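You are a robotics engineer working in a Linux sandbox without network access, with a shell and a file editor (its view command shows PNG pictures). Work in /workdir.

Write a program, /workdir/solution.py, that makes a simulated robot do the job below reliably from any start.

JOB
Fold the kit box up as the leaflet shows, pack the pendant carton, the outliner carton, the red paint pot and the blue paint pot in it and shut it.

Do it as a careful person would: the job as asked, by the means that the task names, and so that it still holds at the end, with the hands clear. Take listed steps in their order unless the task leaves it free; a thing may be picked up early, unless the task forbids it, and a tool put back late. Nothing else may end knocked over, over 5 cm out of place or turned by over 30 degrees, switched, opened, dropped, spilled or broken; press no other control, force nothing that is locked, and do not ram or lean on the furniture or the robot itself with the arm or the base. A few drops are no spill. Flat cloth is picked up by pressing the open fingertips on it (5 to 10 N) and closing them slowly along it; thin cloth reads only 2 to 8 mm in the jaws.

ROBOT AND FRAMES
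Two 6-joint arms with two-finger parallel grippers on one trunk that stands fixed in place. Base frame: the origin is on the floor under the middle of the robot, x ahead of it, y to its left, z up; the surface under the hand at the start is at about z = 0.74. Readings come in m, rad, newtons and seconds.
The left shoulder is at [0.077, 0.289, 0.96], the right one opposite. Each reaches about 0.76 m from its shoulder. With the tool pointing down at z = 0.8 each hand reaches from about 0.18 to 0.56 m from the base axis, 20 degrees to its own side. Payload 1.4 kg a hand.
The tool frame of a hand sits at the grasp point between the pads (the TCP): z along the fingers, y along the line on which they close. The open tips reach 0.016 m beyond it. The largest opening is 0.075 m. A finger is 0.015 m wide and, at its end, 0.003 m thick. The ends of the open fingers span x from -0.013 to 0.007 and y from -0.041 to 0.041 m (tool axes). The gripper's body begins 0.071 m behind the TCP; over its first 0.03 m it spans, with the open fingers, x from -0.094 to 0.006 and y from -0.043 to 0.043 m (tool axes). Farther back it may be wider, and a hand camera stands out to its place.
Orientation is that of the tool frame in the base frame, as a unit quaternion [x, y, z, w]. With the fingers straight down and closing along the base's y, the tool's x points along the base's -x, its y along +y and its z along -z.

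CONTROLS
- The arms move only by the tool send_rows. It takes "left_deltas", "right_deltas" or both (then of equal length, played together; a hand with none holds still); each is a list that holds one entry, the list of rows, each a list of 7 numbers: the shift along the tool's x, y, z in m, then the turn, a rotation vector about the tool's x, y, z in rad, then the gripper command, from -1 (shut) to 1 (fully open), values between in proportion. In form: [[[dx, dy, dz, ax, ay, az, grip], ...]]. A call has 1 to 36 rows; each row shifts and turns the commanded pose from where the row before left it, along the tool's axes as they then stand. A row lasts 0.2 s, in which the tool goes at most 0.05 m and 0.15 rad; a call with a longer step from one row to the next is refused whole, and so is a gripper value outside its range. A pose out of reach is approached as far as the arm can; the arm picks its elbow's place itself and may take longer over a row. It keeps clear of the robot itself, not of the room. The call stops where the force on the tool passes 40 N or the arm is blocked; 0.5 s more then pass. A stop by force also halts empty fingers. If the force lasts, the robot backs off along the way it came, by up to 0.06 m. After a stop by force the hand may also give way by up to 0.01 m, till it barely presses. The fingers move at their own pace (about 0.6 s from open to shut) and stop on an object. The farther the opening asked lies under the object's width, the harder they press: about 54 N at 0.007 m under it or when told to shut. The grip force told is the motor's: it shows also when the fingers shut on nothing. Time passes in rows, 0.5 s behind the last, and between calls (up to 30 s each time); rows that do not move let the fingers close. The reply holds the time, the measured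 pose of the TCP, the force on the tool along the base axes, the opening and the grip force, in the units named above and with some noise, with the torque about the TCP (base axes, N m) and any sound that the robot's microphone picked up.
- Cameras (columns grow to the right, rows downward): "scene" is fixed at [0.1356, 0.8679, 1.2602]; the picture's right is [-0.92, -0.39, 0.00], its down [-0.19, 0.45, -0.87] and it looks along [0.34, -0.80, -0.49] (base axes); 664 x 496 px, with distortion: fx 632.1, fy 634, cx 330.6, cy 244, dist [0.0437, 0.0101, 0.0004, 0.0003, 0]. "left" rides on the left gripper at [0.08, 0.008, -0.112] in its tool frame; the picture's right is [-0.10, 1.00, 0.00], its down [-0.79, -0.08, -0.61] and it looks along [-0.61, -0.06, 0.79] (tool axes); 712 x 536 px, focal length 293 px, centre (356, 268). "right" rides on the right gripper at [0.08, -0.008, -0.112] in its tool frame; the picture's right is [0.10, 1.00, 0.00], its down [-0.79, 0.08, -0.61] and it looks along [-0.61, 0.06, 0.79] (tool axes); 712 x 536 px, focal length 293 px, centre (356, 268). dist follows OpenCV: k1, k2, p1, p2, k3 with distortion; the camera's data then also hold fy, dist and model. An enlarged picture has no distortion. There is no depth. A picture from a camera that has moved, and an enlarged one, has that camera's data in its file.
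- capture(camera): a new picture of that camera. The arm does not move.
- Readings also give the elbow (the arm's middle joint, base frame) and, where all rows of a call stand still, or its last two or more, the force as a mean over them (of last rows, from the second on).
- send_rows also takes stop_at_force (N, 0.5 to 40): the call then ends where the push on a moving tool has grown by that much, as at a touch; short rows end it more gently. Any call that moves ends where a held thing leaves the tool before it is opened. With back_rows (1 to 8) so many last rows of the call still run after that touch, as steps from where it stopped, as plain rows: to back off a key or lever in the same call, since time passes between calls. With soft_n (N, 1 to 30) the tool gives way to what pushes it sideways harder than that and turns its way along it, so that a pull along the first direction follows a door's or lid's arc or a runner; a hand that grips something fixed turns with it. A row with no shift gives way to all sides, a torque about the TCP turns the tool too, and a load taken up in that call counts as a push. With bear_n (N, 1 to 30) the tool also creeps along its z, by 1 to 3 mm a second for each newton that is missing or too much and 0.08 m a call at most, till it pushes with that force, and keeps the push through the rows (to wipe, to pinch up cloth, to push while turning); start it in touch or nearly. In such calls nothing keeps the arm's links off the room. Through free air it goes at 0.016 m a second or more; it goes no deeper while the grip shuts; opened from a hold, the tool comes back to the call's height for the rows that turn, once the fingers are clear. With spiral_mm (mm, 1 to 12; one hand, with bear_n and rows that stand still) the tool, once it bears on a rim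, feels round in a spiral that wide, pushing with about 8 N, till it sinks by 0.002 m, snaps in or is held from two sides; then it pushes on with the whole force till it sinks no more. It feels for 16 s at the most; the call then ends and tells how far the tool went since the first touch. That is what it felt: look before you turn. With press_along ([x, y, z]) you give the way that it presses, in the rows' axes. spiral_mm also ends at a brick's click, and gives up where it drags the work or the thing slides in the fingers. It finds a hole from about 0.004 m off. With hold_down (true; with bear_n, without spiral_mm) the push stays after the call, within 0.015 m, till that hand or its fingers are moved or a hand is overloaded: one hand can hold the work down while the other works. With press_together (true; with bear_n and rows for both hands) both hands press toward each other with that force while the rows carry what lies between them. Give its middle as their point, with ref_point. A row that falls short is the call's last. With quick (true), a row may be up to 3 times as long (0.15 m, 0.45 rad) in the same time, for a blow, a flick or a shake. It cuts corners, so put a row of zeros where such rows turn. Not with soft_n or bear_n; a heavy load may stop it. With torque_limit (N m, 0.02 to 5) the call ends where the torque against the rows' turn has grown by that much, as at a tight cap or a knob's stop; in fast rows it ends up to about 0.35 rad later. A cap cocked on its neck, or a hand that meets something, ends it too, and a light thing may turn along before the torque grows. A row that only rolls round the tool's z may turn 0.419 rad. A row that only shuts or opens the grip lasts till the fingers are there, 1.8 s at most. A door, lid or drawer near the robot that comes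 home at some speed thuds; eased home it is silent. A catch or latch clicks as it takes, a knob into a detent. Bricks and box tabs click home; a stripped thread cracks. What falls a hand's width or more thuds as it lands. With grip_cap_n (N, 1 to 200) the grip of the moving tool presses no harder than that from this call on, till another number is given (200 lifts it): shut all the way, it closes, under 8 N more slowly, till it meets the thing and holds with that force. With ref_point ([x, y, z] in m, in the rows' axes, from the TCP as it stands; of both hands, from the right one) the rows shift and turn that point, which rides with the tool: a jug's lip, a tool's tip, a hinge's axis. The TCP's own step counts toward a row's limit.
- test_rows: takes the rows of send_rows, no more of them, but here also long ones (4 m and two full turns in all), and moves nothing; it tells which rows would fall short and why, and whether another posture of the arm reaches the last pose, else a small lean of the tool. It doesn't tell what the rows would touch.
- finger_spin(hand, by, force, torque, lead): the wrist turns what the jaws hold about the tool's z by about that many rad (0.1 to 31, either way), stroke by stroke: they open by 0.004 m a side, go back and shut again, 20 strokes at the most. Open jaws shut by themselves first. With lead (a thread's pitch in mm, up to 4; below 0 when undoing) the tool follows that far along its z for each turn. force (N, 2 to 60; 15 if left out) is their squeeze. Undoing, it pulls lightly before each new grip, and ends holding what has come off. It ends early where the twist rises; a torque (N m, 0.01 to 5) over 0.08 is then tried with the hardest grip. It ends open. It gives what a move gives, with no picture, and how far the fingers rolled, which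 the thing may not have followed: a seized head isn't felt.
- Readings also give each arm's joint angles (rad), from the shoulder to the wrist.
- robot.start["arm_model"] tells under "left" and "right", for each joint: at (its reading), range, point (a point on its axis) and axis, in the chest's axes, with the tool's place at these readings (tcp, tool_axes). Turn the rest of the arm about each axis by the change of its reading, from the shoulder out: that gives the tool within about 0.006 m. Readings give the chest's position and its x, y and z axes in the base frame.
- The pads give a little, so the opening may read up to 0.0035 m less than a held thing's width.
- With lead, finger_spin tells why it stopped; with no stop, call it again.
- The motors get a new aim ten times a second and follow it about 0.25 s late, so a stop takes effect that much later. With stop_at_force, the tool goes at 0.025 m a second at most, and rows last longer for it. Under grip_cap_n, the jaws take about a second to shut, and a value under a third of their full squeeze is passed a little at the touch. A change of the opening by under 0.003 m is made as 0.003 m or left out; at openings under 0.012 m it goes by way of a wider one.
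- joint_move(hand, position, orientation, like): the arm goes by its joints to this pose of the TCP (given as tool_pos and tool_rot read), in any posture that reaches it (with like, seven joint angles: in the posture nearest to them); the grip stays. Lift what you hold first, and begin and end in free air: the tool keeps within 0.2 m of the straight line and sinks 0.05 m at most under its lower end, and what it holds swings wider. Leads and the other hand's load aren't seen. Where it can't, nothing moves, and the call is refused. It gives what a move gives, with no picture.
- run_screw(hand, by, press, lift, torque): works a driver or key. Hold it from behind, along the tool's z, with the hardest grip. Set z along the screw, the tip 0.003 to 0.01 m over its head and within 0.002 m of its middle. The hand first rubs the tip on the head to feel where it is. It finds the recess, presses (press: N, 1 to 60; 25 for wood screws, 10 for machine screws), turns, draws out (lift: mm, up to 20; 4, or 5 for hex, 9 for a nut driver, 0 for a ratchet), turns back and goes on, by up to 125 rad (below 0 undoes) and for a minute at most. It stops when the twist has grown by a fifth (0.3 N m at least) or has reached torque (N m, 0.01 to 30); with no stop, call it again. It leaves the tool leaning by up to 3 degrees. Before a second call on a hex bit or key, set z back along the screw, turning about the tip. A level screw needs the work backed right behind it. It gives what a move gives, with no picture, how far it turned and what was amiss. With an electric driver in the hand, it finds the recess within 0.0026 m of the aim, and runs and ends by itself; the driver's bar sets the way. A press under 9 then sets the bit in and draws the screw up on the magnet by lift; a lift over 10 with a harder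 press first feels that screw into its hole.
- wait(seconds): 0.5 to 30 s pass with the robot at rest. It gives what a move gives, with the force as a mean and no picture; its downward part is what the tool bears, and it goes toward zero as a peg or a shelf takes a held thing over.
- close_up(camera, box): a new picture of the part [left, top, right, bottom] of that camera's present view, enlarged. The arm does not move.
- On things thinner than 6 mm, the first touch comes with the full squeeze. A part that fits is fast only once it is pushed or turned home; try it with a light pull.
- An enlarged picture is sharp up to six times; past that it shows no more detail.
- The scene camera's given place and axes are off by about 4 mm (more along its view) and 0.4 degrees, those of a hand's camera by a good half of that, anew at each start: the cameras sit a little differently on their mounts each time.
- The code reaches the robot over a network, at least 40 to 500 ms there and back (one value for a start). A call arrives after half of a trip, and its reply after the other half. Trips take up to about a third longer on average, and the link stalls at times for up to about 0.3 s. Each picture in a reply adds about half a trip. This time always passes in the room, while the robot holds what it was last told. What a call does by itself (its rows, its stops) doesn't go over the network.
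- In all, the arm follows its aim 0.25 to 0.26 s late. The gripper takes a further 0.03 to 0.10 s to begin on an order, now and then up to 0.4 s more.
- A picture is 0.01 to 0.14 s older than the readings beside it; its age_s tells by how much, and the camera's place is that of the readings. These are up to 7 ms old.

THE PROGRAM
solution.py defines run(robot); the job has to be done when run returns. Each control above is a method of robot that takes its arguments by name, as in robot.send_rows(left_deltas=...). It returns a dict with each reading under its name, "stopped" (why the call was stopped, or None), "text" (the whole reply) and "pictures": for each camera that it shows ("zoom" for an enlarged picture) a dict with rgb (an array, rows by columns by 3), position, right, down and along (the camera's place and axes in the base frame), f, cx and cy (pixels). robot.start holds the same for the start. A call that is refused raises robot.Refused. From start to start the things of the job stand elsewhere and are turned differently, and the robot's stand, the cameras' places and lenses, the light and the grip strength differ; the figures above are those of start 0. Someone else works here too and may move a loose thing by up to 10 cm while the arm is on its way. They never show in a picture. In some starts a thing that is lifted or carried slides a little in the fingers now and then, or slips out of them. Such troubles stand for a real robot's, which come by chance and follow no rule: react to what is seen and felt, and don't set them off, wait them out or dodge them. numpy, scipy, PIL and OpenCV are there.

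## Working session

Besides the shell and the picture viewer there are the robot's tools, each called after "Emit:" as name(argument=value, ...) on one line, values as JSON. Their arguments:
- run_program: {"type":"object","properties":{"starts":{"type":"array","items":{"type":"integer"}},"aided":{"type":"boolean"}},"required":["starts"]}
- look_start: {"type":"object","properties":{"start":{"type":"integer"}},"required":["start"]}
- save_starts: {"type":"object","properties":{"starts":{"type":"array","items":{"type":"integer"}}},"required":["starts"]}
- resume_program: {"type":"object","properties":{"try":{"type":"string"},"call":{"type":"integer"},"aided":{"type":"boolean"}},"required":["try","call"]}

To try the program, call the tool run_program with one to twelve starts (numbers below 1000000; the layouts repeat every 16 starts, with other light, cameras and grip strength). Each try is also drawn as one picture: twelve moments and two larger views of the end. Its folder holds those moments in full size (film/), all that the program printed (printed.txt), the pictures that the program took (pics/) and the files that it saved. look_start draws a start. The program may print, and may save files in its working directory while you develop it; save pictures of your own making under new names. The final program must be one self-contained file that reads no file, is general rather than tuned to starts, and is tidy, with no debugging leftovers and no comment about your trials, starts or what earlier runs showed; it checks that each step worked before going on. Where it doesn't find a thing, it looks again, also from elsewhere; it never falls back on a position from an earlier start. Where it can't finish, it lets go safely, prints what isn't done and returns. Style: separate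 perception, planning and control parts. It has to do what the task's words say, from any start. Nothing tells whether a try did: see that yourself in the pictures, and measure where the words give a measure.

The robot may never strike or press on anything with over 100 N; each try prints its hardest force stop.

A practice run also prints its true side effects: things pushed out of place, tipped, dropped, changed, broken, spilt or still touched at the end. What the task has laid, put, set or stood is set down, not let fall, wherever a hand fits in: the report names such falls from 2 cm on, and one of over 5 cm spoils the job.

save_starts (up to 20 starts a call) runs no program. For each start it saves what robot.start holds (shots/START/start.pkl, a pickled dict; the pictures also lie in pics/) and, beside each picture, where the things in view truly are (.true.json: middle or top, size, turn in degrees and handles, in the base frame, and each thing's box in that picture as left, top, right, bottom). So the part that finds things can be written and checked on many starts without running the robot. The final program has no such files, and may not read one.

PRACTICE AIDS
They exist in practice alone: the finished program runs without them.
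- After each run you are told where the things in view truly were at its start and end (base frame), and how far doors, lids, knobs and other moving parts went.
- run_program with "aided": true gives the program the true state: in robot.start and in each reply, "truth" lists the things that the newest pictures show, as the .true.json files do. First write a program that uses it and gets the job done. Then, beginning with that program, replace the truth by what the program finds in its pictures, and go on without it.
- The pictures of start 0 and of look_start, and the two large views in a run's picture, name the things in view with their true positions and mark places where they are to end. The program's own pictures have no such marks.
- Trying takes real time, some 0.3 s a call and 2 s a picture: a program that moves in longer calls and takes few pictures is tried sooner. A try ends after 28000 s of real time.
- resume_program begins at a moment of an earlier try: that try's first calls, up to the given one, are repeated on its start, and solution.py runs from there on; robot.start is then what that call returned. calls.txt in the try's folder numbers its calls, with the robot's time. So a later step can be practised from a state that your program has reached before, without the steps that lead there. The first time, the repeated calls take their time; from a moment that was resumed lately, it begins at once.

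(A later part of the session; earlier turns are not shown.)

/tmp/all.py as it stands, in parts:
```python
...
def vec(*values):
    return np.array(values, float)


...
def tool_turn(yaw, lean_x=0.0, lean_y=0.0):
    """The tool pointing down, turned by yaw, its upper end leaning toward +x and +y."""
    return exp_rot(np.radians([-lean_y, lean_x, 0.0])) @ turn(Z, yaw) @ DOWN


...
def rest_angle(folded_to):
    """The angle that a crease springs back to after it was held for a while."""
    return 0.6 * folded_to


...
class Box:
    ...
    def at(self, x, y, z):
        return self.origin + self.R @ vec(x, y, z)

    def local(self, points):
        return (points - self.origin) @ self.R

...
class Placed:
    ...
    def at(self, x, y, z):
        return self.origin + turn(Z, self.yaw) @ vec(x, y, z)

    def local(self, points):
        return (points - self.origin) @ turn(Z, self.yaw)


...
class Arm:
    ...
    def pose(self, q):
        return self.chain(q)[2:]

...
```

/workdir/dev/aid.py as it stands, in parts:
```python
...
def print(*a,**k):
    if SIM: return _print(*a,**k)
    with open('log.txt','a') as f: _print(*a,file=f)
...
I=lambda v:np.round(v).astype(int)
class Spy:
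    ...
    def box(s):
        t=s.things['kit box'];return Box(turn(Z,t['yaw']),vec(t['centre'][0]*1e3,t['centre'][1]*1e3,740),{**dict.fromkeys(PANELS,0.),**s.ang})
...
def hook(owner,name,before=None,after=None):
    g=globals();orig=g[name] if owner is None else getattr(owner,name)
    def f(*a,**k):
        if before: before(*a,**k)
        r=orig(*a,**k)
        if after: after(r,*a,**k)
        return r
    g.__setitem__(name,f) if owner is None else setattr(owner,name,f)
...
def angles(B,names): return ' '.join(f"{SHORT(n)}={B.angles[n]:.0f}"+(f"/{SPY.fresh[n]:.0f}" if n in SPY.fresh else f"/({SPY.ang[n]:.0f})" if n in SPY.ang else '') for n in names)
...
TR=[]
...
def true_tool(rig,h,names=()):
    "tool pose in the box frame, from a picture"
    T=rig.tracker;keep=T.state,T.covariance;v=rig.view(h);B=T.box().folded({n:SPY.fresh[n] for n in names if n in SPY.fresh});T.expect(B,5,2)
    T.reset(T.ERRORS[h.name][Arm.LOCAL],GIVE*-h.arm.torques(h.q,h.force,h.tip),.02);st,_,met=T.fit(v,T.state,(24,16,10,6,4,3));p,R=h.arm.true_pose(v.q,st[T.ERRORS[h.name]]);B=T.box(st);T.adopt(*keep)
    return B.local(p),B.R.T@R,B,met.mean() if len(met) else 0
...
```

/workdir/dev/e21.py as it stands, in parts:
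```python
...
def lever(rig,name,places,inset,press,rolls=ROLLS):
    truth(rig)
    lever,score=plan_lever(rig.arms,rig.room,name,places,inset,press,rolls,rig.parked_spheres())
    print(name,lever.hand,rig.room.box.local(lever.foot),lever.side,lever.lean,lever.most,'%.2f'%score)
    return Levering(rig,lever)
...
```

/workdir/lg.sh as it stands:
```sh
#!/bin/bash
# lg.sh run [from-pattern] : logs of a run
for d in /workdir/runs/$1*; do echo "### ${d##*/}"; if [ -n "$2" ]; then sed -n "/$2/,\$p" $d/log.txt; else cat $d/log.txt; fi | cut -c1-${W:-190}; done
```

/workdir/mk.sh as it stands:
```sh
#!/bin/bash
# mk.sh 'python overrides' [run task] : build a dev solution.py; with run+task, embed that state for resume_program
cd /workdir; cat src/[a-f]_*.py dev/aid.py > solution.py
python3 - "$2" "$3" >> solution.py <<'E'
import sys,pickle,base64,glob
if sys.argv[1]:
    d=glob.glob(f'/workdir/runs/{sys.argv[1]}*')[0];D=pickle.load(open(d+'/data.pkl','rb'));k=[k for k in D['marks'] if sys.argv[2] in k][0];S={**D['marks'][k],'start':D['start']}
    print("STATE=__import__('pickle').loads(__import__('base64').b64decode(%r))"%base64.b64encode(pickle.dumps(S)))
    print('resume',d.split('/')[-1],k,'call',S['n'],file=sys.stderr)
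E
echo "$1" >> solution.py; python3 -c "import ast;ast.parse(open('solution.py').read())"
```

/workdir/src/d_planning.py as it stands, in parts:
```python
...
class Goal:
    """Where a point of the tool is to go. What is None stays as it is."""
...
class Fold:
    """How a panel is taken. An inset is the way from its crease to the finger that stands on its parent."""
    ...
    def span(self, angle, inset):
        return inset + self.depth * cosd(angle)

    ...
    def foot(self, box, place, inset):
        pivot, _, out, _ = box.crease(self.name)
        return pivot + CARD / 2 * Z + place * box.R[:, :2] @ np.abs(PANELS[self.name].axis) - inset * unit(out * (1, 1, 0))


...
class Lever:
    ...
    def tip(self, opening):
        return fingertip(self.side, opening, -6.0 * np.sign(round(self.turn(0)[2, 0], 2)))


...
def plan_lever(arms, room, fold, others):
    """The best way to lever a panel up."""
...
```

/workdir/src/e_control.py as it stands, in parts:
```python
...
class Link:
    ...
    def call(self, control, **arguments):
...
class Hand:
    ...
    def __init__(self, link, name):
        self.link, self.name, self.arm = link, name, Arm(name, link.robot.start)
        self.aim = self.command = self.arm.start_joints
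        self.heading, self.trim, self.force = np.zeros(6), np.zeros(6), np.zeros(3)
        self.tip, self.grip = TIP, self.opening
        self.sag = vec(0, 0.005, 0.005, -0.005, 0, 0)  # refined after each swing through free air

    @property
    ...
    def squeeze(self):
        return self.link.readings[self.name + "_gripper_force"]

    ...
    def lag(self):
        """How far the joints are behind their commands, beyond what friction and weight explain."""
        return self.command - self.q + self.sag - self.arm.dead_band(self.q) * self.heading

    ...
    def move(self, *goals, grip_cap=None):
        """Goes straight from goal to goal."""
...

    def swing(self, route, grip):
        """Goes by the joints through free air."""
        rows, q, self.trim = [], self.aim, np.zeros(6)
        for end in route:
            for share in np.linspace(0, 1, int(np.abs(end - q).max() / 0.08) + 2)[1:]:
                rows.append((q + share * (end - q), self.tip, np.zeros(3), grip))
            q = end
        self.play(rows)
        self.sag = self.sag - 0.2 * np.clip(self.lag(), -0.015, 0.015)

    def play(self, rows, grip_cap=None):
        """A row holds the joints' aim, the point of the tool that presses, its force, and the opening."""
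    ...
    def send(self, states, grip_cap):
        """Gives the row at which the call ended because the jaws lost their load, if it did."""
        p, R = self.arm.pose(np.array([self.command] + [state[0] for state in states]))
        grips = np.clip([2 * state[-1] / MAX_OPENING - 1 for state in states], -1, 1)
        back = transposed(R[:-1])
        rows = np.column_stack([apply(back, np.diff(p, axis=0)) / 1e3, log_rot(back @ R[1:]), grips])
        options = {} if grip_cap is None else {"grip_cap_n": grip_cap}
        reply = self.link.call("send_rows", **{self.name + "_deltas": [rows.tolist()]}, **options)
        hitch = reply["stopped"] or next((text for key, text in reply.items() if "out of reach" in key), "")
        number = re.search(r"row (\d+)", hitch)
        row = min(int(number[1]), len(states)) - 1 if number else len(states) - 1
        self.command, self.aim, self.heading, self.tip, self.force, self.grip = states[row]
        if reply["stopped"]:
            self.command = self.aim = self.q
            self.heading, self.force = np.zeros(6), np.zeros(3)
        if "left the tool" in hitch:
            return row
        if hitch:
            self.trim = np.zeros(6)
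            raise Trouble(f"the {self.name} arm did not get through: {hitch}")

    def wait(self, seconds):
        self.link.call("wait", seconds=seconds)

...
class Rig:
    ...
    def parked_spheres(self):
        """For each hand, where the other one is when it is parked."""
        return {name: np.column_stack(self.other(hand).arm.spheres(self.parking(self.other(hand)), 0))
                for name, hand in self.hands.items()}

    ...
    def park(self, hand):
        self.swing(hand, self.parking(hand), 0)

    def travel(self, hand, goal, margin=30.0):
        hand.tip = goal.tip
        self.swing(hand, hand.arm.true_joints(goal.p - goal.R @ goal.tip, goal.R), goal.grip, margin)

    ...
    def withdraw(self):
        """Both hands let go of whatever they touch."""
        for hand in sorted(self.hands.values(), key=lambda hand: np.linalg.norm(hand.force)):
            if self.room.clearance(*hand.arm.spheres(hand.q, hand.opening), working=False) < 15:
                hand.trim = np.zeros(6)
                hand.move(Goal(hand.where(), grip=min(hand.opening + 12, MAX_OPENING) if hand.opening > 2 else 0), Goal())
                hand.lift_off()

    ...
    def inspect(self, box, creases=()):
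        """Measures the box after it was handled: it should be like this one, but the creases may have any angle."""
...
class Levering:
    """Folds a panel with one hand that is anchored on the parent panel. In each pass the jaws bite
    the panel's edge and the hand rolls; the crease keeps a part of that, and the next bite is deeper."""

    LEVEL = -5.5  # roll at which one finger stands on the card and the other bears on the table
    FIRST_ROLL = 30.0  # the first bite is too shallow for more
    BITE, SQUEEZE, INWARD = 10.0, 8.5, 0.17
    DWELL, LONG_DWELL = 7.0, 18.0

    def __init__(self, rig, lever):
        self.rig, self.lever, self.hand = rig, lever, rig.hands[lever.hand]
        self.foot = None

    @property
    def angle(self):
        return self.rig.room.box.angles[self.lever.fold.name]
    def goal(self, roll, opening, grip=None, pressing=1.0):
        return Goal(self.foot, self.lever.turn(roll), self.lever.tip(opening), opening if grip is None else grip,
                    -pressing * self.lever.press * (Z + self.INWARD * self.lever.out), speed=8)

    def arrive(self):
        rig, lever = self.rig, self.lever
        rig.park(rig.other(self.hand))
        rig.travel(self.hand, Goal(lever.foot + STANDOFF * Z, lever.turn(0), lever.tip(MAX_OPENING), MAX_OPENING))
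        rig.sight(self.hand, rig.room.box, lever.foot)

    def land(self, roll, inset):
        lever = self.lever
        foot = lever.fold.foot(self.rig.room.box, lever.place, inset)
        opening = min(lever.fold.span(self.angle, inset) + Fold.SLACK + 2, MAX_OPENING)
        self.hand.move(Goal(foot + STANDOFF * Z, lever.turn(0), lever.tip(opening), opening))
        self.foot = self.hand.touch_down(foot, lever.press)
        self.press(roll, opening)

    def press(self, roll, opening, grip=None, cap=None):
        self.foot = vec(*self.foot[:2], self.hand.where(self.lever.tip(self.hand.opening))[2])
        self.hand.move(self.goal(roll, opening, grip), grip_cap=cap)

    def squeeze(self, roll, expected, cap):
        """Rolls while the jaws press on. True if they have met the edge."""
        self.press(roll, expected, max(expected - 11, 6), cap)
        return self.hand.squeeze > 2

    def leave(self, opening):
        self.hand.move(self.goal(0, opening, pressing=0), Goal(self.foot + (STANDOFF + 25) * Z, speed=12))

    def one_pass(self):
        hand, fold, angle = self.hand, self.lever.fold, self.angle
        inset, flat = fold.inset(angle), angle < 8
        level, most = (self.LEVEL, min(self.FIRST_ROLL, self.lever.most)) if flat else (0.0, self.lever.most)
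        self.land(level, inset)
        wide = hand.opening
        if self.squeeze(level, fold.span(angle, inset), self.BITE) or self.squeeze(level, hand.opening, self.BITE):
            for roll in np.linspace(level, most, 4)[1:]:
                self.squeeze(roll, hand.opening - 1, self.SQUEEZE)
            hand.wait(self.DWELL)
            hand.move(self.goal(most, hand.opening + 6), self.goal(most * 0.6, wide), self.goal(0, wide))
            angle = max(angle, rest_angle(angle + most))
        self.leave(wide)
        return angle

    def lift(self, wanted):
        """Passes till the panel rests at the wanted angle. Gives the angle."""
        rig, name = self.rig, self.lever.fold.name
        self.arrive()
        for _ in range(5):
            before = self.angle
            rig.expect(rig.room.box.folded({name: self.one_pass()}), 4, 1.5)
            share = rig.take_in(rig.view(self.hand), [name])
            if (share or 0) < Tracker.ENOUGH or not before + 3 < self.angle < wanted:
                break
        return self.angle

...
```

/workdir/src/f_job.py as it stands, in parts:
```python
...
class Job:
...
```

```bash
cd /workdir; python3 - <<'E'
p='src/e_control.py';s=open(p).read()
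s=s.replace('''        self.sag = vec(0, 0.005, 0.005, -0.005, 0, 0)  # refined after each swing through free air
''','''        self.sag = vec(0, 0.003, 0.004, 0, 0, 0)  # refined after each swing through free air
        self.adrift = False  # after a stop, the robot's commanded pose is known only roughly
''')
s=s.replace('''        rows, q, self.trim = [], self.aim, np.zeros(6)
        for end in route:''','''        if self.adrift:
            self.regain()
        rows, q, self.trim = [], self.aim, np.zeros(6)
        for end in route:''')
s=s.replace('''    def swing(self, route, grip):
''','''    def regain(self):
        """Tells the robot its commanded pose outright, as rows only shift it."""
        q = np.clip(self.q, self.arm.limits[0] + 0.03, self.arm.limits[1] - 0.03)
        p, R = self.arm.pose(q)
        self.link.call("joint_move", hand=self.name, position=(p / 1e3).tolist(),
                       orientation=Rotation.from_matrix(R).as_quat().tolist(), like=np.insert(q, 2, 0).tolist())
        self.aim, self.command, self.heading, self.adrift = q, q, np.zeros(6), False

    def swing(self, route, grip):
''')
s=s.replace('''            self.heading, self.force = np.zeros(6), np.zeros(3)
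        if "left the tool"''','''            self.heading, self.force = np.zeros(6), np.zeros(3)
        self.adrift = self.adrift or bool(hitch)
        if "left the tool"''')
s=s.replace('''    BITE, SQUEEZE, INWARD = 10.0, 8.5, 0.17
''','''    BITE, SQUEEZE, INWARD = 14.0, 8.5, 0.08
''')
s=s.replace("LEVEL = -5.5 ","LEVEL = -4.7 ")
a=s.index('    def one_pass(self):');b=s.index('    def lift(self, wanted):')
s=s[:a]+'''    def bite(self, roll, span, cap):
        """Closes the jaws slowly. True if they have met the edge."""
        steps = np.arange(self.hand.opening - 3.2, span - 11, -3.2)
        self.hand.move(*(self.goal(roll, max(grip, span), grip) for grip in steps), grip_cap=cap)
        return self.hand.squeeze > 2 and self.hand.opening > steps[-1] + 1

    def one_pass(self):
        hand, fold, angle = self.hand, self.lever.fold, self.angle
        inset, flat = fold.inset(angle), angle < 8
        level, cap = (self.LEVEL, self.BITE) if flat else (0.0, self.SQUEEZE)
        rolls = [min(self.FIRST_ROLL, self.lever.most)] if flat else np.linspace(0, self.lever.most, 4)[1:]
        self.land(level, inset)
        wide = hand.opening
        if self.bite(level, fold.span(angle, inset) - 2, cap):
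            for roll in rolls:
                self.press(roll, hand.opening - 3, max(hand.opening - 13, 6), cap)
            hand.wait(self.DWELL)
            hand.move(self.goal(roll, hand.opening + 6), self.goal(roll * 0.6, wide), self.goal(0, wide))
            angle = max(angle, rest_angle(angle + roll))
        self.leave(wide)
        return angle

'''+s[b:]
a=s.index('    def squeeze(self, roll, expected, cap):');b=s.index('    def leave(self, opening):')
s=s[:a]+s[b:]
open(p,'w').write(s)
E
cat > dev/x1.py <<'E'

VARIANTS=[dict(BITE=14,LEVEL=-4.7,INWARD=.08,press=23),dict(BITE=18,LEVEL=-4.7,INWARD=.08,press=25),dict(BITE=14,LEVEL=-6.5,INWARD=.08,press=23),dict(BITE=11,LEVEL=-4.7,INWARD=.08,press=20)]
def probe(lv,tag):
    h=lv.hand;l=lv.lever;n=l.fold.name;p,R,B,m=true_tool(lv.rig,h,[n]);w=h.opening;B0=lv.rig.room.box;out=B0.R.T@l.out
    a,b=p+R@l.tip(w),p+R@(l.tip(w)*(1,-1,1));f=B0.local(l.fold.foot(B0,l.place,0));F=-np.array(h.link.readings[h.name+'_contact_force'])
    TR.append(f'[{tag} r{np.degrees(np.arcsin(-l.side*R[2,1])):.1f} w{w:.0f} S{h.squeeze:.0f} a{(a-f)@out:.0f} z{a[2]:.0f},{b[2]:.0f} sl{(B.at(*f)-B0.at(*f))@l.out:.0f} F{F@l.out:.0f},{F@l.axis:.0f},{F[2]:.0f} ={SPY.fresh.get(n,-99):.0f}]')
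def tasks(job):
    rig=job.rig;seed=int(abs(job.room.box.origin[0])*7);Levering.DWELL=.5
    h=rig.hands['left'];rig.park(h);print('lag',I(h.lag()*1e3));t=SPY.time;h.regain();print('after',I((h.command-h.q)*1e3),SPY.time-t,rig.link.readings['text'][:300]);h.play([(h.aim,h.tip,0*X,0)]);print('then',I((h.command-h.q)*1e3))
    rig.travel(h,Goal(vec(330,110,1000),tool_turn(-60,-8,0),0*X,0.));print('lag',I(h.lag()*1e3));rig.park(h);print('lag',I(h.lag()*1e3))
    def go():
      for k,fold in enumerate([Fold('side+',53,(0,-25,25,-50,50),14,27),Fold('side-',53,(0,-25,25,-50,50),14,27),Fold('inner',49.7,(0,-12,12),4,18),Fold('wing-',45,(230,215,245),20,34),Fold('wing+',45,(230,215,245),20,34),Fold('flap',43,(0,-15,15),20,30)]):
        for j in range(2):
            pl=plan_lever(job.arms,job.room,fold,rig.parked_spheres())
            if pl.score<.5 or job.room.box.angles[fold.name]>4: break
            v=(seed+k+j)%len(VARIANTS);V=VARIANTS[v];lv=Levering(rig,replace(pl,press=V['press']));vars(lv).update(V);print('V%d'%v,fold.name,end='')
            try: lv.arrive();a=lv.one_pass()
            except Trouble as e: print('   T',str(e)[:60]);rig.withdraw()
            rig.inspect(job.room.box,[fold.name])
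    return [('trial',go)]
Job.tasks=tasks
hook(Levering,'land',None,lambda r,lv,*a:(TR.pop(),probe(lv,'L')))
hook(Levering,'bite',None,lambda r,lv,*a:probe(lv,'B'))
hook(Levering,'press',None,lambda r,lv,roll,*a,**k:(TR.pop(),probe(lv,'R')) if roll>5 else 0)
E
./mk.sh "$(cat dev/x1.py)"
```

```text
(no output)
```

Emit:
run_program(starts=[0,2,4,6,9,12], aided=true)

```text
start 0: the program ran to its end; ended at 120 s after 49 calls; force stops 0; side effects: none; picture: runs/049_start0/film.png
truly, at the start (base frame, m): kit box middle [0.39, 0.134, 0.741], turned -17.0 degrees; pendant carton middle [0.564, -0.222, 0.75], turned -150.0 degrees; kit box inside top [0.391, 0.136, 0.743], turned -17.0 degrees; outliner carton middle [0.446, -0.129, 0.75], turned -173.0 degrees; red paint pot middle [0.59, -0.005, 0.752], turned 13.0 degrees; blue paint pot middle [0.33, -0.154, 0.752], turned -10.0 degrees; kit box left side middle [0.292, 0.164, 0.741], turned to -0.0 degrees (shut 90.0, open 0.0); kit box left front ear middle [0.261, 0.061, 0.741], turned to -0.0 degrees (shut 90.0, open 0.0); kit box front wall middle [0.359, 0.031, 0.741], turned to -0.0 degrees (shut 90.0, open 0.0); kit box wall top middle [0.35, 0.002, 0.741], turned to -0.0 degrees (shut 90.0, open 0.0); kit box inner wall middle [0.342, -0.026, 0.741], turned to -0.0 degrees (shut 90.0, open 0.0); kit box left back ear middle [0.323, 0.267, 0.741], turned to 0.0 degrees (shut 90.0, open 0.0); kit box back wall middle [0.422, 0.238, 0.741], turned to -0.0 degrees (shut 90.0, open 0.0); kit box right side middle [0.489, 0.104, 0.741], turned to -0.0 degrees (shut 90.0, open 0.0); kit box right front ear middle [0.458, 0.002, 0.741], turned to -0.0 degrees (shut 90.0, open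 0.0); kit box right back ear middle [0.52, 0.207, 0.741], turned to 0.0 degrees (shut 90.0, open 0.0)
truly, at the end (base frame, m): kit box middle [0.392, 0.132, 0.741], turned -17.0 degrees; pendant carton middle [0.564, -0.222, 0.75], turned -150.0 degrees; kit box inside top [0.392, 0.133, 0.743], turned -17.0 degrees; outliner carton middle [0.446, -0.129, 0.75], turned -173.0 degrees; red paint pot middle [0.59, -0.005, 0.752], turned 13.0 degrees; blue paint pot middle [0.33, -0.154, 0.752], turned -10.0 degrees; kit box left back ear middle [0.324, 0.264, 0.742], turned to 0.0 degrees (shut 90.0, open 0.0); kit box left lid wing middle [0.364, 0.364, 0.742], turned to 0.0 degrees (shut 90.0, open 0.0); kit box left side middle [0.293, 0.161, 0.742], turned to 0.0 degrees (shut 90.0, open 0.0); kit box back wall middle [0.423, 0.235, 0.742], turned to 0.0 degrees (shut 90.0, open 0.0); kit box lid middle [0.452, 0.334, 0.742], turned to -0.0 degrees (shut 90.0, open 0.0); kit box lid flap middle [0.48, 0.428, 0.742], turned to -0.0 degrees (shut 90.0, open 0.0); kit box left front ear middle [0.262, 0.058, 0.742], turned to 0.0 degrees (shut 90.0, open 0.0); kit box right lid wing middle [0.542, 0.311, 0.742], turned to 0.0 degrees (shut 90.0, open 0.0); kit box right back ear middle [0.521, 0.205, 0.742], turned to 0.0 degrees (shut 90.0, open 0.0); kit box inner wall middle [0.344, -0.029, 0.742], turned to -0.0 degrees (shut 90.0, open 0.0)
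truly, parts that move: kit box left side turns from 90 (shut) to 0 (open) degrees: -0 at the start, -0 to -0 on the way, 0 at the end; kit box left front ear turns from 90 (shut) to 0 (open) degrees: -0 at the start, -0 to -0 on the way, 0 at the end; kit box front wall turns from 90 (shut) to 0 (open) degrees: -0 at the start, -0 to -0 on the way, 0 at the end; kit box wall top turns from 90 (shut) to 0 (open) degrees: -0 at the start, -0 to -0 on the way, -0 at the end; kit box inner wall turns from 90 (shut) to 0 (open) degrees: -0 at the start, -0 to -0 on the way, -0 at the end; kit box left back ear turns from 90 (shut) to 0 (open) degrees: 0 at the start, 0 to 0 on the way, 0 at the end; kit box back wall turns from 90 (shut) to 0 (open) degrees: -0 at the start, -0 to -0 on the way, 0 at the end; kit box right side turns from 90 (shut) to 0 (open) degrees: -0 at the start, -0 to -0 on the way, 0 at the end

start 2: the program ran to its end; ended at 104 s after 48 calls; force stops 0; side effects: none; picture: runs/049_start2/film.png
truly, at the start (base frame, m): kit box middle [0.353, 0.021, 0.741], turned 6.0 degrees; pendant carton middle [0.511, -0.253, 0.75], turned -118.0 degrees; kit box inside top [0.353, 0.023, 0.743], turned 6.0 degrees; outliner carton middle [0.425, -0.324, 0.75], turned 69.0 degrees; red paint pot middle [0.3, -0.248, 0.752], turned 129.0 degrees; blue paint pot middle [0.24, -0.404, 0.752], turned -111.0 degrees; kit box left side middle [0.25, 0.01, 0.741], turned to -0.0 degrees (shut 90.0, open 0.0); kit box left front ear middle [0.263, -0.097, 0.741], turned to -0.0 degrees (shut 90.0, open 0.0); kit box front wall middle [0.365, -0.086, 0.741], turned to -0.0 degrees (shut 90.0, open 0.0); kit box left back ear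 middle [0.239, 0.117, 0.741], turned to 0.0 degrees (shut 90.0, open 0.0); kit box back wall middle [0.341, 0.129, 0.741], turned to -0.0 degrees (shut 90.0, open 0.0); kit box wall top middle [0.368, -0.116, 0.741], turned to -0.0 degrees (shut 90.0, open 0.0); kit box inner wall middle [0.372, -0.145, 0.741], turned to -0.0 degrees (shut 90.0, open 0.0); kit box right side middle [0.455, 0.033, 0.741], turned to -0.0 degrees (shut 90.0, open 0.0); kit box right front ear middle [0.467, -0.074, 0.741], turned to -0.0 degrees (shut 90.0, open 0.0); kit box right back ear middle [0.443, 0.14, 0.741], turned to 0.0 degrees (shut 90.0, open 0.0)
truly, at the end (base frame, m): kit box middle [0.353, 0.021, 0.741], turned 6.0 degrees; pendant carton middle [0.511, -0.253, 0.75], turned -118.0 degrees; kit box inside top [0.353, 0.023, 0.743], turned 6.0 degrees; outliner carton middle [0.425, -0.324, 0.75], turned 69.0 degrees; red paint pot middle [0.3, -0.248, 0.752], turned 129.0 degrees; blue paint pot middle [0.24, -0.404, 0.752], turned -111.0 degrees; kit box lid flap middle [0.318, 0.329, 0.741], turned to 0.0 degrees (shut 90.0, open 0.0); kit box left lid wing middle [0.237, 0.224, 0.742], turned to -0.0 degrees (shut 90.0, open 0.0); kit box lid middle [0.329, 0.231, 0.742], turned to -0.0 degrees (shut 90.0, open 0.0); kit box right lid wing middle [0.421, 0.245, 0.742], turned to 0.0 degrees (shut 90.0, open 0.0); kit box left back ear middle [0.238, 0.117, 0.742], turned to 0.0 degrees (shut 90.0, open 0.0); kit box back wall middle [0.341, 0.129, 0.742], turned to 0.0 degrees (shut 90.0, open 0.0); kit box inner wall middle [0.372, -0.145, 0.742], turned to -0.0 degrees (shut 90.0, open 0.0); kit box left front ear middle [0.263, -0.097, 0.741], turned to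 -0.0 degrees (shut 90.0, open 0.0); kit box wall top middle [0.368, -0.116, 0.742], turned to -0.0 degrees (shut 90.0, open 0.0); kit box right back ear middle [0.443, 0.14, 0.742], turned to 0.1 degrees (shut 90.0, open 0.0)
truly, parts that move: kit box left side turns from 90 (shut) to 0 (open) degrees: -0 at the start, -0 to -0 on the way, 0 at the end; kit box left front ear turns from 90 (shut) to 0 (open) degrees: -0 at the start, -0 to -0 on the way, -0 at the end; kit box front wall turns from 90 (shut) to 0 (open) degrees: -0 at the start, -0 to -0 on the way, 0 at the end; kit box left back ear turns from 90 (shut) to 0 (open) degrees: 0 at the start, 0 to 0 on the way, 0 at the end; kit box back wall turns from 90 (shut) to 0 (open) degrees: -0 at the start, -0 to 0.1 on the way, 0 at the end; kit box wall top turns from 90 (shut) to 0 (open) degrees: -0 at the start, -0 to -0 on the way, -0 at the end; kit box inner wall turns from 90 (shut) to 0 (open) degrees: -0 at the start, -0 to -0 on the way, -0 at the end; kit box right side turns from 90 (shut) to 0 (open) degrees: -0 at the start, -0 to 0.1 on the way, 0.1 at the end

start 4: the program ran to its end; ended at 95 s after 49 calls; force stops 0; side effects: none; picture: runs/049_start4/film.png
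truly, at the start (base frame, m): kit box middle [0.327, 0.16, 0.741], turned -4.0 degrees; pendant carton middle [0.49, 0.003, 0.75], turned 132.0 degrees; kit box inside top [0.327, 0.162, 0.743], turned -4.0 degrees; outliner carton middle [0.422, -0.104, 0.75], turned 100.0 degrees; red paint pot middle [0.301, -0.139, 0.752], turned -104.0 degrees; blue paint pot middle [0.543, -0.153, 0.752], turned 22.0 degrees; kit box left side middle [0.224, 0.167, 0.741], turned to -0.0 degrees (shut 90.0, open 0.0); kit box front wall middle [0.321, 0.052, 0.741], turned to -0.0 degrees (shut 90.0, open 0.0); kit box left front ear middle [0.218, 0.059, 0.741], turned to -0.0 degrees (shut 90.0, open 0.0); kit box back wall middle [0.334, 0.268, 0.741], turned to -0.0 degrees (shut 90.0, open 0.0); kit box wall top middle [0.319, 0.022, 0.741], turned to -0.0 degrees (shut 90.0, open 0.0); kit box right side middle [0.43, 0.154, 0.741], turned to -0.0 degrees (shut 90.0, open 0.0); kit box inner wall middle [0.317, -0.007, 0.741], turned to -0.0 degrees (shut 90.0, open 0.0); kit box left back ear middle [0.231, 0.274, 0.741], turned to 0.0 degrees (shut 90.0, open 0.0); kit box right front ear middle [0.423, 0.046, 0.741], turned to -0.0 degrees (shut 90.0, open 0.0); kit box right back ear middle [0.437, 0.261, 0.741], turned to 0.0 degrees (shut 90.0, open 0.0)
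truly, at the end (base frame, m): kit box middle [0.327, 0.16, 0.741], turned -4.0 degrees; pendant carton middle [0.49, 0.003, 0.75], turned 132.0 degrees; kit box inside top [0.327, 0.162, 0.743], turned -4.0 degrees; outliner carton middle [0.422, -0.104, 0.75], turned 100.0 degrees; red paint pot middle [0.301, -0.139, 0.752], turned -104.0 degrees; blue paint pot middle [0.543, -0.153, 0.752], turned 22.0 degrees; kit box left lid wing middle [0.248, 0.38, 0.742], turned to -0.0 degrees (shut 90.0, open 0.0); kit box left back ear middle [0.231, 0.274, 0.742], turned to 0.0 degrees (shut 90.0, open 0.0); kit box lid middle [0.341, 0.371, 0.742], turned to -0.0 degrees (shut 90.0, open 0.0); kit box back wall middle [0.334, 0.268, 0.742], turned to 0.0 degrees (shut 90.0, open 0.0); kit box left side middle [0.224, 0.167, 0.741], turned to 0.0 degrees (shut 90.0, open 0.0); kit box right lid wing middle [0.433, 0.369, 0.742], turned to 0.0 degrees (shut 90.0, open 0.0); kit box right back ear middle [0.437, 0.261, 0.742], turned to 0.0 degrees (shut 90.0, open 0.0); kit box right side middle [0.43, 0.154, 0.742], turned to 0.0 degrees (shut 90.0, open 0.0); kit box left front ear middle [0.218, 0.059, 0.741], turned to -0.0 degrees (shut 90.0, open 0.0); kit box front wall middle [0.321, 0.052, 0.742], turned to 0.0 degrees (shut 90.0, open 0.0)
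truly, parts that move: kit box left side turns from 90 (shut) to 0 (open) degrees: -0 at the start, -0 to -0 on the way, 0 at the end; kit box front wall turns from 90 (shut) to 0 (open) degrees: -0 at the start, -0 to -0 on the way, 0 at the end; kit box left front ear turns from 90 (shut) to 0 (open) degrees: -0 at the start, -0 to -0 on the way, -0 at the end; kit box back wall turns from 90 (shut) to 0 (open) degrees: -0 at the start, -0 to -0 on the way, 0 at the end; kit box wall top turns from 90 (shut) to 0 (open) degrees: -0 at the start, -0 to -0 on the way, -0 at the end; kit box right side turns from 90 (shut) to 0 (open) degrees: -0 at the start, -0 to -0 on the way, 0 at the end; kit box inner wall turns from 90 (shut) to 0 (open) degrees: -0 at the start, -0 to -0 on the way, -0 at the end; kit box left back ear turns from 90 (shut) to 0 (open) degrees: 0 at the start, 0 to 0 on the way, 0 at the end

start 6: the program ran to its end; ended at 104 s after 49 calls; force stops 0; side effects: none; picture: runs/049_start6/film.png
truly, at the start (base frame, m): kit box middle [0.419, 0.052, 0.741], turned 30.0 degrees; pendant carton middle [0.592, -0.243, 0.75], turned -132.0 degrees; kit box inside top [0.418, 0.054, 0.743], turned 30.0 degrees; outliner carton middle [0.389, -0.195, 0.75], turned -139.0 degrees; red paint pot middle [0.241, -0.331, 0.752], turned 29.0 degrees; blue paint pot middle [0.491, -0.184, 0.752], turned -90.0 degrees; kit box left back ear middle [0.275, 0.093, 0.741], turned to 0.0 degrees (shut 90.0, open 0.0); kit box left side middle [0.329, 0.0, 0.741], turned to -0.0 degrees (shut 90.0, open 0.0); kit box back wall middle [0.364, 0.146, 0.741], turned to -0.0 degrees (shut 90.0, open 0.0); kit box left lid wing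 middle [0.231, 0.191, 0.741], turned to 0.0 degrees (shut 90.0, open 0.0); kit box left front ear middle [0.383, -0.093, 0.741], turned to -0.0 degrees (shut 90.0, open 0.0); kit box lid middle [0.312, 0.235, 0.741], turned to -0.0 degrees (shut 90.0, open 0.0); kit box front wall middle [0.473, -0.041, 0.741], turned to -0.0 degrees (shut 90.0, open 0.0); kit box right back ear middle [0.454, 0.197, 0.741], turned to 0.0 degrees (shut 90.0, open 0.0); kit box inner wall middle [0.503, -0.093, 0.741], turned to -0.0 degrees (shut 90.0, open 0.0); kit box right side middle [0.508, 0.104, 0.741], turned to -0.0 degrees (shut 90.0, open 0.0)
truly, at the end (base frame, m): kit box middle [0.418, 0.053, 0.741], turned 30.0 degrees; pendant carton middle [0.592, -0.243, 0.75], turned -132.0 degrees; kit box inside top [0.417, 0.054, 0.743], turned 30.0 degrees; outliner carton middle [0.389, -0.195, 0.75], turned -139.0 degrees; red paint pot middle [0.241, -0.331, 0.752], turned 29.0 degrees; blue paint pot middle [0.491, -0.184, 0.752], turned -90.0 degrees; kit box lid flap middle [0.262, 0.32, 0.742], turned to 0.0 degrees (shut 90.0, open 0.0); kit box lid middle [0.311, 0.235, 0.742], turned to -0.1 degrees (shut 90.0, open 0.0); kit box left lid wing middle [0.23, 0.192, 0.742], turned to -0.0 degrees (shut 90.0, open 0.0); kit box right lid wing middle [0.39, 0.285, 0.742], turned to 0.0 degrees (shut 90.0, open 0.0); kit box back wall middle [0.363, 0.146, 0.742], turned to 0.1 degrees (shut 90.0, open 0.0); kit box left back ear middle [0.275, 0.094, 0.742], turned to 0.0 degrees (shut 90.0, open 0.0); kit box right back ear middle [0.453, 0.197, 0.742], turned to 0.1 degrees (shut 90.0, open 0.0); kit box left front ear middle [0.383, -0.092, 0.742], turned to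 -0.0 degrees (shut 90.0, open 0.0); kit box left side middle [0.329, 0.001, 0.741], turned to -0.0 degrees (shut 90.0, open 0.0); kit box right side middle [0.507, 0.104, 0.742], turned to 0.1 degrees (shut 90.0, open 0.0)
truly, parts that move: kit box left back ear turns from 90 (shut) to 0 (open) degrees: 0 at the start, 0 to 0 on the way, 0 at the end; kit box left side turns from 90 (shut) to 0 (open) degrees: -0 at the start, -0 to -0 on the way, -0 at the end; kit box back wall turns from 90 (shut) to 0 (open) degrees: -0 at the start, -0 to 0.1 on the way, 0.1 at the end; kit box left lid wing turns from 90 (shut) to 0 (open) degrees: 0 at the start, 0 to 0 on the way, -0 at the end; kit box left front ear turns from 90 (shut) to 0 (open) degrees: -0 at the start, -0 to -0 on the way, -0 at the end; kit box lid turns from 90 (shut) to 0 (open) degrees: -0 at the start, -0.1 to -0 on the way, -0.1 at the end; kit box front wall turns from 90 (shut) to 0 (open) degrees: -0 at the start, -0 to -0 on the way, -0 at the end; kit box right back ear turns from 90 (shut) to 0 (open) degrees: 0 at the start, 0 to 0.1 on the way, 0.1 at the end

start 9: the program ran to its end; ended at 98 s after 49 calls; force stops 0; side effects: none; picture: runs/049_start9/film.png
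truly, at the start (base frame, m): kit box middle [0.352, 0.036, 0.741], turned 2.0 degrees; pendant carton middle [0.513, -0.124, 0.75], turned -108.0 degrees; kit box inside top [0.352, 0.038, 0.743], turned 2.0 degrees; outliner carton middle [0.46, -0.248, 0.75], turned 120.0 degrees; red paint pot middle [0.482, -0.34, 0.752], turned 46.0 degrees; blue paint pot middle [0.301, -0.224, 0.752], turned -71.0 degrees; kit box left side middle [0.249, 0.033, 0.741], turned to -0.0 degrees (shut 90.0, open 0.0); kit box left front ear middle [0.252, -0.075, 0.741], turned to -0.0 degrees (shut 90.0, open 0.0); kit box front wall middle [0.355, -0.072, 0.741], turned to -0.0 degrees (shut 90.0, open 0.0); kit box left back ear middle [0.246, 0.14, 0.741], turned to 0.0 degrees (shut 90.0, open 0.0); kit box back wall middle [0.348, 0.144, 0.741], turned to -0.0 degrees (shut 90.0, open 0.0); kit box wall top middle [0.356, -0.102, 0.741], turned to -0.0 degrees (shut 90.0, open 0.0); kit box inner wall middle [0.357, -0.132, 0.741], turned to -0.0 degrees (shut 90.0, open 0.0); kit box right side middle [0.455, 0.039, 0.741], turned to -0.0 degrees (shut 90.0, open 0.0); kit box right front ear middle [0.458, -0.068, 0.741], turned to -0.0 degrees (shut 90.0, open 0.0); kit box right back ear middle [0.451, 0.147, 0.741], turned to 0.0 degrees (shut 90.0, open 0.0)
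truly, at the end (base frame, m): kit box middle [0.352, 0.036, 0.741], turned 2.0 degrees; pendant carton middle [0.513, -0.124, 0.75], turned -108.0 degrees; kit box inside top [0.352, 0.038, 0.743], turned 2.0 degrees; outliner carton middle [0.46, -0.248, 0.75], turned 120.0 degrees; red paint pot middle [0.482, -0.34, 0.752], turned 46.0 degrees; blue paint pot middle [0.301, -0.224, 0.752], turned -71.0 degrees; kit box left lid wing middle [0.253, 0.248, 0.742], turned to -0.0 degrees (shut 90.0, open 0.0); kit box lid flap middle [0.342, 0.345, 0.742], turned to -0.0 degrees (shut 90.0, open 0.0); kit box lid middle [0.345, 0.247, 0.742], turned to -0.0 degrees (shut 90.0, open 0.0); kit box left back ear middle [0.246, 0.14, 0.742], turned to 0.0 degrees (shut 90.0, open 0.0); kit box right lid wing middle [0.437, 0.253, 0.742], turned to 0.0 degrees (shut 90.0, open 0.0); kit box back wall middle [0.348, 0.144, 0.742], turned to 0.0 degrees (shut 90.0, open 0.0); kit box inner wall middle [0.357, -0.132, 0.741], turned to -0.0 degrees (shut 90.0, open 0.0); kit box wall top middle [0.356, -0.102, 0.742], turned to -0.0 degrees (shut 90.0, open 0.0); kit box left front ear middle [0.252, -0.075, 0.742], turned to -0.0 degrees (shut 90.0, open 0.0); kit box right back ear middle [0.451, 0.147, 0.742], turned to 0.0 degrees (shut 90.0, open 0.0)
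truly, parts that move: kit box left side turns from 90 (shut) to 0 (open) degrees: -0 at the start, -0 to -0 on the way, 0 at the end; kit box left front ear turns from 90 (shut) to 0 (open) degrees: -0 at the start, -0 to -0 on the way, -0 at the end; kit box front wall turns from 90 (shut) to 0 (open) degrees: -0 at the start, -0 to -0 on the way, -0 at the end; kit box left back ear turns from 90 (shut) to 0 (open) degrees: 0 at the start, 0 to 0 on the way, 0 at the end; kit box back wall turns from 90 (shut) to 0 (open) degrees: -0 at the start, -0 to -0 on the way, 0 at the end; kit box wall top turns from 90 (shut) to 0 (open) degrees: -0 at the start, -0 to -0 on the way, -0 at the end; kit box inner wall turns from 90 (shut) to 0 (open) degrees: -0 at the start, -0 to -0 on the way, -0 at the end; kit box right side turns from 90 (shut) to 0 (open) degrees: -0 at the start, -0 to 0.1 on the way, 0.1 at the end

start 12: the program ran to its end; ended at 112 s after 49 calls; force stops 0; side effects: none; picture: runs/049_start12/film.png
truly, at the start (base frame, m): kit box middle [0.388, 0.133, 0.741], turned -33.0 degrees; pendant carton middle [0.377, -0.26, 0.75], turned 34.0 degrees; kit box inside top [0.389, 0.134, 0.743], turned -33.0 degrees; outliner carton middle [0.569, -0.236, 0.75], turned -131.0 degrees; red paint pot middle [0.358, -0.175, 0.752], turned -16.0 degrees; blue paint pot middle [0.285, -0.202, 0.752], turned -153.0 degrees; kit box left front ear middle [0.243, 0.099, 0.741], turned to -0.0 degrees (shut 90.0, open 0.0); kit box front wall middle [0.328, 0.042, 0.741], turned to -0.0 degrees (shut 90.0, open 0.0); kit box wall top middle [0.312, 0.017, 0.741], turned to -0.0 degrees (shut 90.0, open 0.0); kit box inner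 wall middle [0.296, -0.007, 0.741], turned to 0.0 degrees (shut 90.0, open 0.0); kit box left side middle [0.301, 0.189, 0.741], turned to -0.0 degrees (shut 90.0, open 0.0); kit box right front ear middle [0.415, -0.014, 0.741], turned to -0.0 degrees (shut 90.0, open 0.0); kit box right side middle [0.474, 0.076, 0.741], turned to -0.0 degrees (shut 90.0, open 0.0); kit box left back ear middle [0.36, 0.279, 0.741], turned to 0.0 degrees (shut 90.0, open 0.0); kit box back wall middle [0.447, 0.223, 0.741], turned to -0.0 degrees (shut 90.0, open 0.0); kit box right back ear middle [0.533, 0.167, 0.741], turned to 0.0 degrees (shut 90.0, open 0.0)
truly, at the end (base frame, m): kit box middle [0.388, 0.133, 0.741], turned -33.0 degrees; pendant carton middle [0.377, -0.26, 0.75], turned 34.0 degrees; kit box inside top [0.389, 0.134, 0.743], turned -33.0 degrees; outliner carton middle [0.569, -0.236, 0.75], turned -131.0 degrees; red paint pot middle [0.358, -0.175, 0.752], turned -16.0 degrees; blue paint pot middle [0.285, -0.202, 0.752], turned -153.0 degrees; kit box left back ear middle [0.36, 0.279, 0.741], turned to 0.0 degrees (shut 90.0, open 0.0); kit box left side middle [0.301, 0.189, 0.741], turned to -0.0 degrees (shut 90.0, open 0.0); kit box left lid wing middle [0.428, 0.363, 0.742], turned to -0.0 degrees (shut 90.0, open 0.0); kit box back wall middle [0.447, 0.224, 0.742], turned to 0.0 degrees (shut 90.0, open 0.0); kit box left front ear middle [0.243, 0.099, 0.742], turned to 0.0 degrees (shut 90.0, open 0.0); kit box lid middle [0.503, 0.31, 0.742], turned to -0.0 degrees (shut 90.0, open 0.0); kit box front wall middle [0.328, 0.042, 0.742], turned to 0.0 degrees (shut 90.0, open 0.0); kit box lid flap middle [0.557, 0.392, 0.741], turned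 to -0.0 degrees (shut 90.0, open 0.0); kit box wall top middle [0.312, 0.017, 0.742], turned to -0.0 degrees (shut 90.0, open 0.0); kit box right back ear middle [0.533, 0.167, 0.742], turned to 0.0 degrees (shut 90.0, open 0.0)
truly, parts that move: kit box left front ear turns from 90 (shut) to 0 (open) degrees: -0 at the start, -0 to -0 on the way, 0 at the end; kit box front wall turns from 90 (shut) to 0 (open) degrees: -0 at the start, -0 to -0 on the way, 0 at the end; kit box wall top turns from 90 (shut) to 0 (open) degrees: -0 at the start, -0 to -0 on the way, -0 at the end; kit box inner wall turns from 90 (shut) to 0 (open) degrees: 0 at the start, 0 to 0 on the way, -0 at the end; kit box left side turns from 90 (shut) to 0 (open) degrees: -0 at the start, -0 to -0 on the way, -0 at the end; kit box right front ear turns from 90 (shut) to 0 (open) degrees: -0 at the start, -0 to -0 on the way, 0 at the end; kit box right side turns from 90 (shut) to 0 (open) degrees: -0 at the start, -0 to -0 on the way, 0 at the end; kit box left back ear turns from 90 (shut) to 0 (open) degrees: 0 at the start, 0 to 0 on the way, 0 at the end
```

```bash
cd /workdir; W=420 ./lg.sh 049_start0; for s in 2 4 6 9 12; do sed -n 2,6p runs/049_start$s/log.txt | cut -c1-45 | tr '\n' ' '; echo; done
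```

```text
### 049_start0
table [ 240 -430] 0 pen[ 560 -228] out[ 446 -135] red[590  -9] blu[ 329 -153]
lag [ 2 -1  6 -2 -4 -1]
after [0 0 0 2 2 2] 0.8999999999999915 time_s: 87.1
left_tool_pos: [0.2515, 0.3297, 0.9469]
left_tool_rot: [0.04, 0.999, 0.005, -0.015]
left_contact_force: [0.4, 0.2, 0.4]
left_wrist_torque: [0.02, 0.03, 0.03]
left_opening: 0.0
left_gripper_force: 37.2
left_joint angles: [-0.101, -0.099, 0.0, 2.056, 1.211, 1.585, -0.18]
left_elbow: [0.05
then [-4 -1  0 -1 -1  2]
lag [-2 -3 -4  2  7  0]
lag [ 2  1  1 -1  0 -2]
== trial (call 38, t 95, real 55)
V2 side-
  lever left [-56 -25] -1 10 36 1.04
Traceback (most recent call last):
  File "solution.py", line 2525, in run
    action()
    ~~~~~~^^
  File "solution.py", line 2610, in go
    try: lv.arrive();a=lv.one_pass()
                       ~~~~~~~~~~~^^
  File "solution.py", line 2037, in one_pass
    self.land(level, inset)
    ~~~~~~~~~^^^^^^^^^^^^^^
  File "solution.py", line 2544, in f
    r=orig(*a,**k)
  File "solution.py", line 2544, in f
    r=orig(*a,**k)
  File "solution.py", line 2017, in land
    self.press(roll, opening)
    ~~~~~~~~~~^^^^^^^^^^^^^^^
TypeError: 'int' object is not callable

    withdraw     -0/-0 i14:
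end call 49 t 120
lag [ 6 -3 -3  0  4  1] after [-3  0 -2 -2  0  3] 0.7999999999999972  left_tool_pos: [0.2487, 0.3344, 0.9452] left_tool_rot: [0.015, 0.999, -0.002, 0.038] left_contact_force: [0.7, 0.1, -0.2] 
lag [-2  2 -8  1  3 -1] after [ 0  0 -1 -1  0  5] 0.7000000000000028  left_tool_pos: [0.2474, 0.3278, 0.9442] left_tool_rot: [0.008, 1.0, -0.005, -0.024] left_contact_force: [0.9, -0.2, 0.0] 
lag [-1  0  3 -3  0 -4] after [0 0 0 2 2 5] 1.0 time_s: 72.9 left_tool_pos: [0.249, 0.3314, 0.9463] left_tool_rot: [0.015, 1.0, 0.005, 0.025] left_contact_force: [1.4, -1.2, 0.4] 
lag [ 5  2  2 -5  1  0] after [-1 -2  0  0  0  3] 0.8000000000000114  left_tool_pos: [0.2517, 0.3308, 0.9463] left_tool_rot: [-0.03, 0.999, -0.018, 0.01] left_contact_force: [0.3, 0.8, 0.5] 
lag [-4  5 -6 -1  0 -6] after [-2 -2  0 -1  0  5] 1.0 time_s: 80.4 left_tool_pos: [0.248, 0.3288, 0.9454] left_tool_rot: [0.011, 1.0, 0.01, -0.018] left_contact_force: [-1.5, -0.2, -1.0] 
```

```bash
cd /workdir; sed -i "s/vars(lv).update(V);/vars(lv).update({k:x for k,x in V.items() if k!='press'});/" dev/x1.py; sed -i "/h=rig.hands\['left'\];rig.park(h)/d;/rig.travel(h,Goal(vec(330/d" dev/x1.py; ./mk.sh "$(cat dev/x1.py)"
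```

```text
(no output)
```

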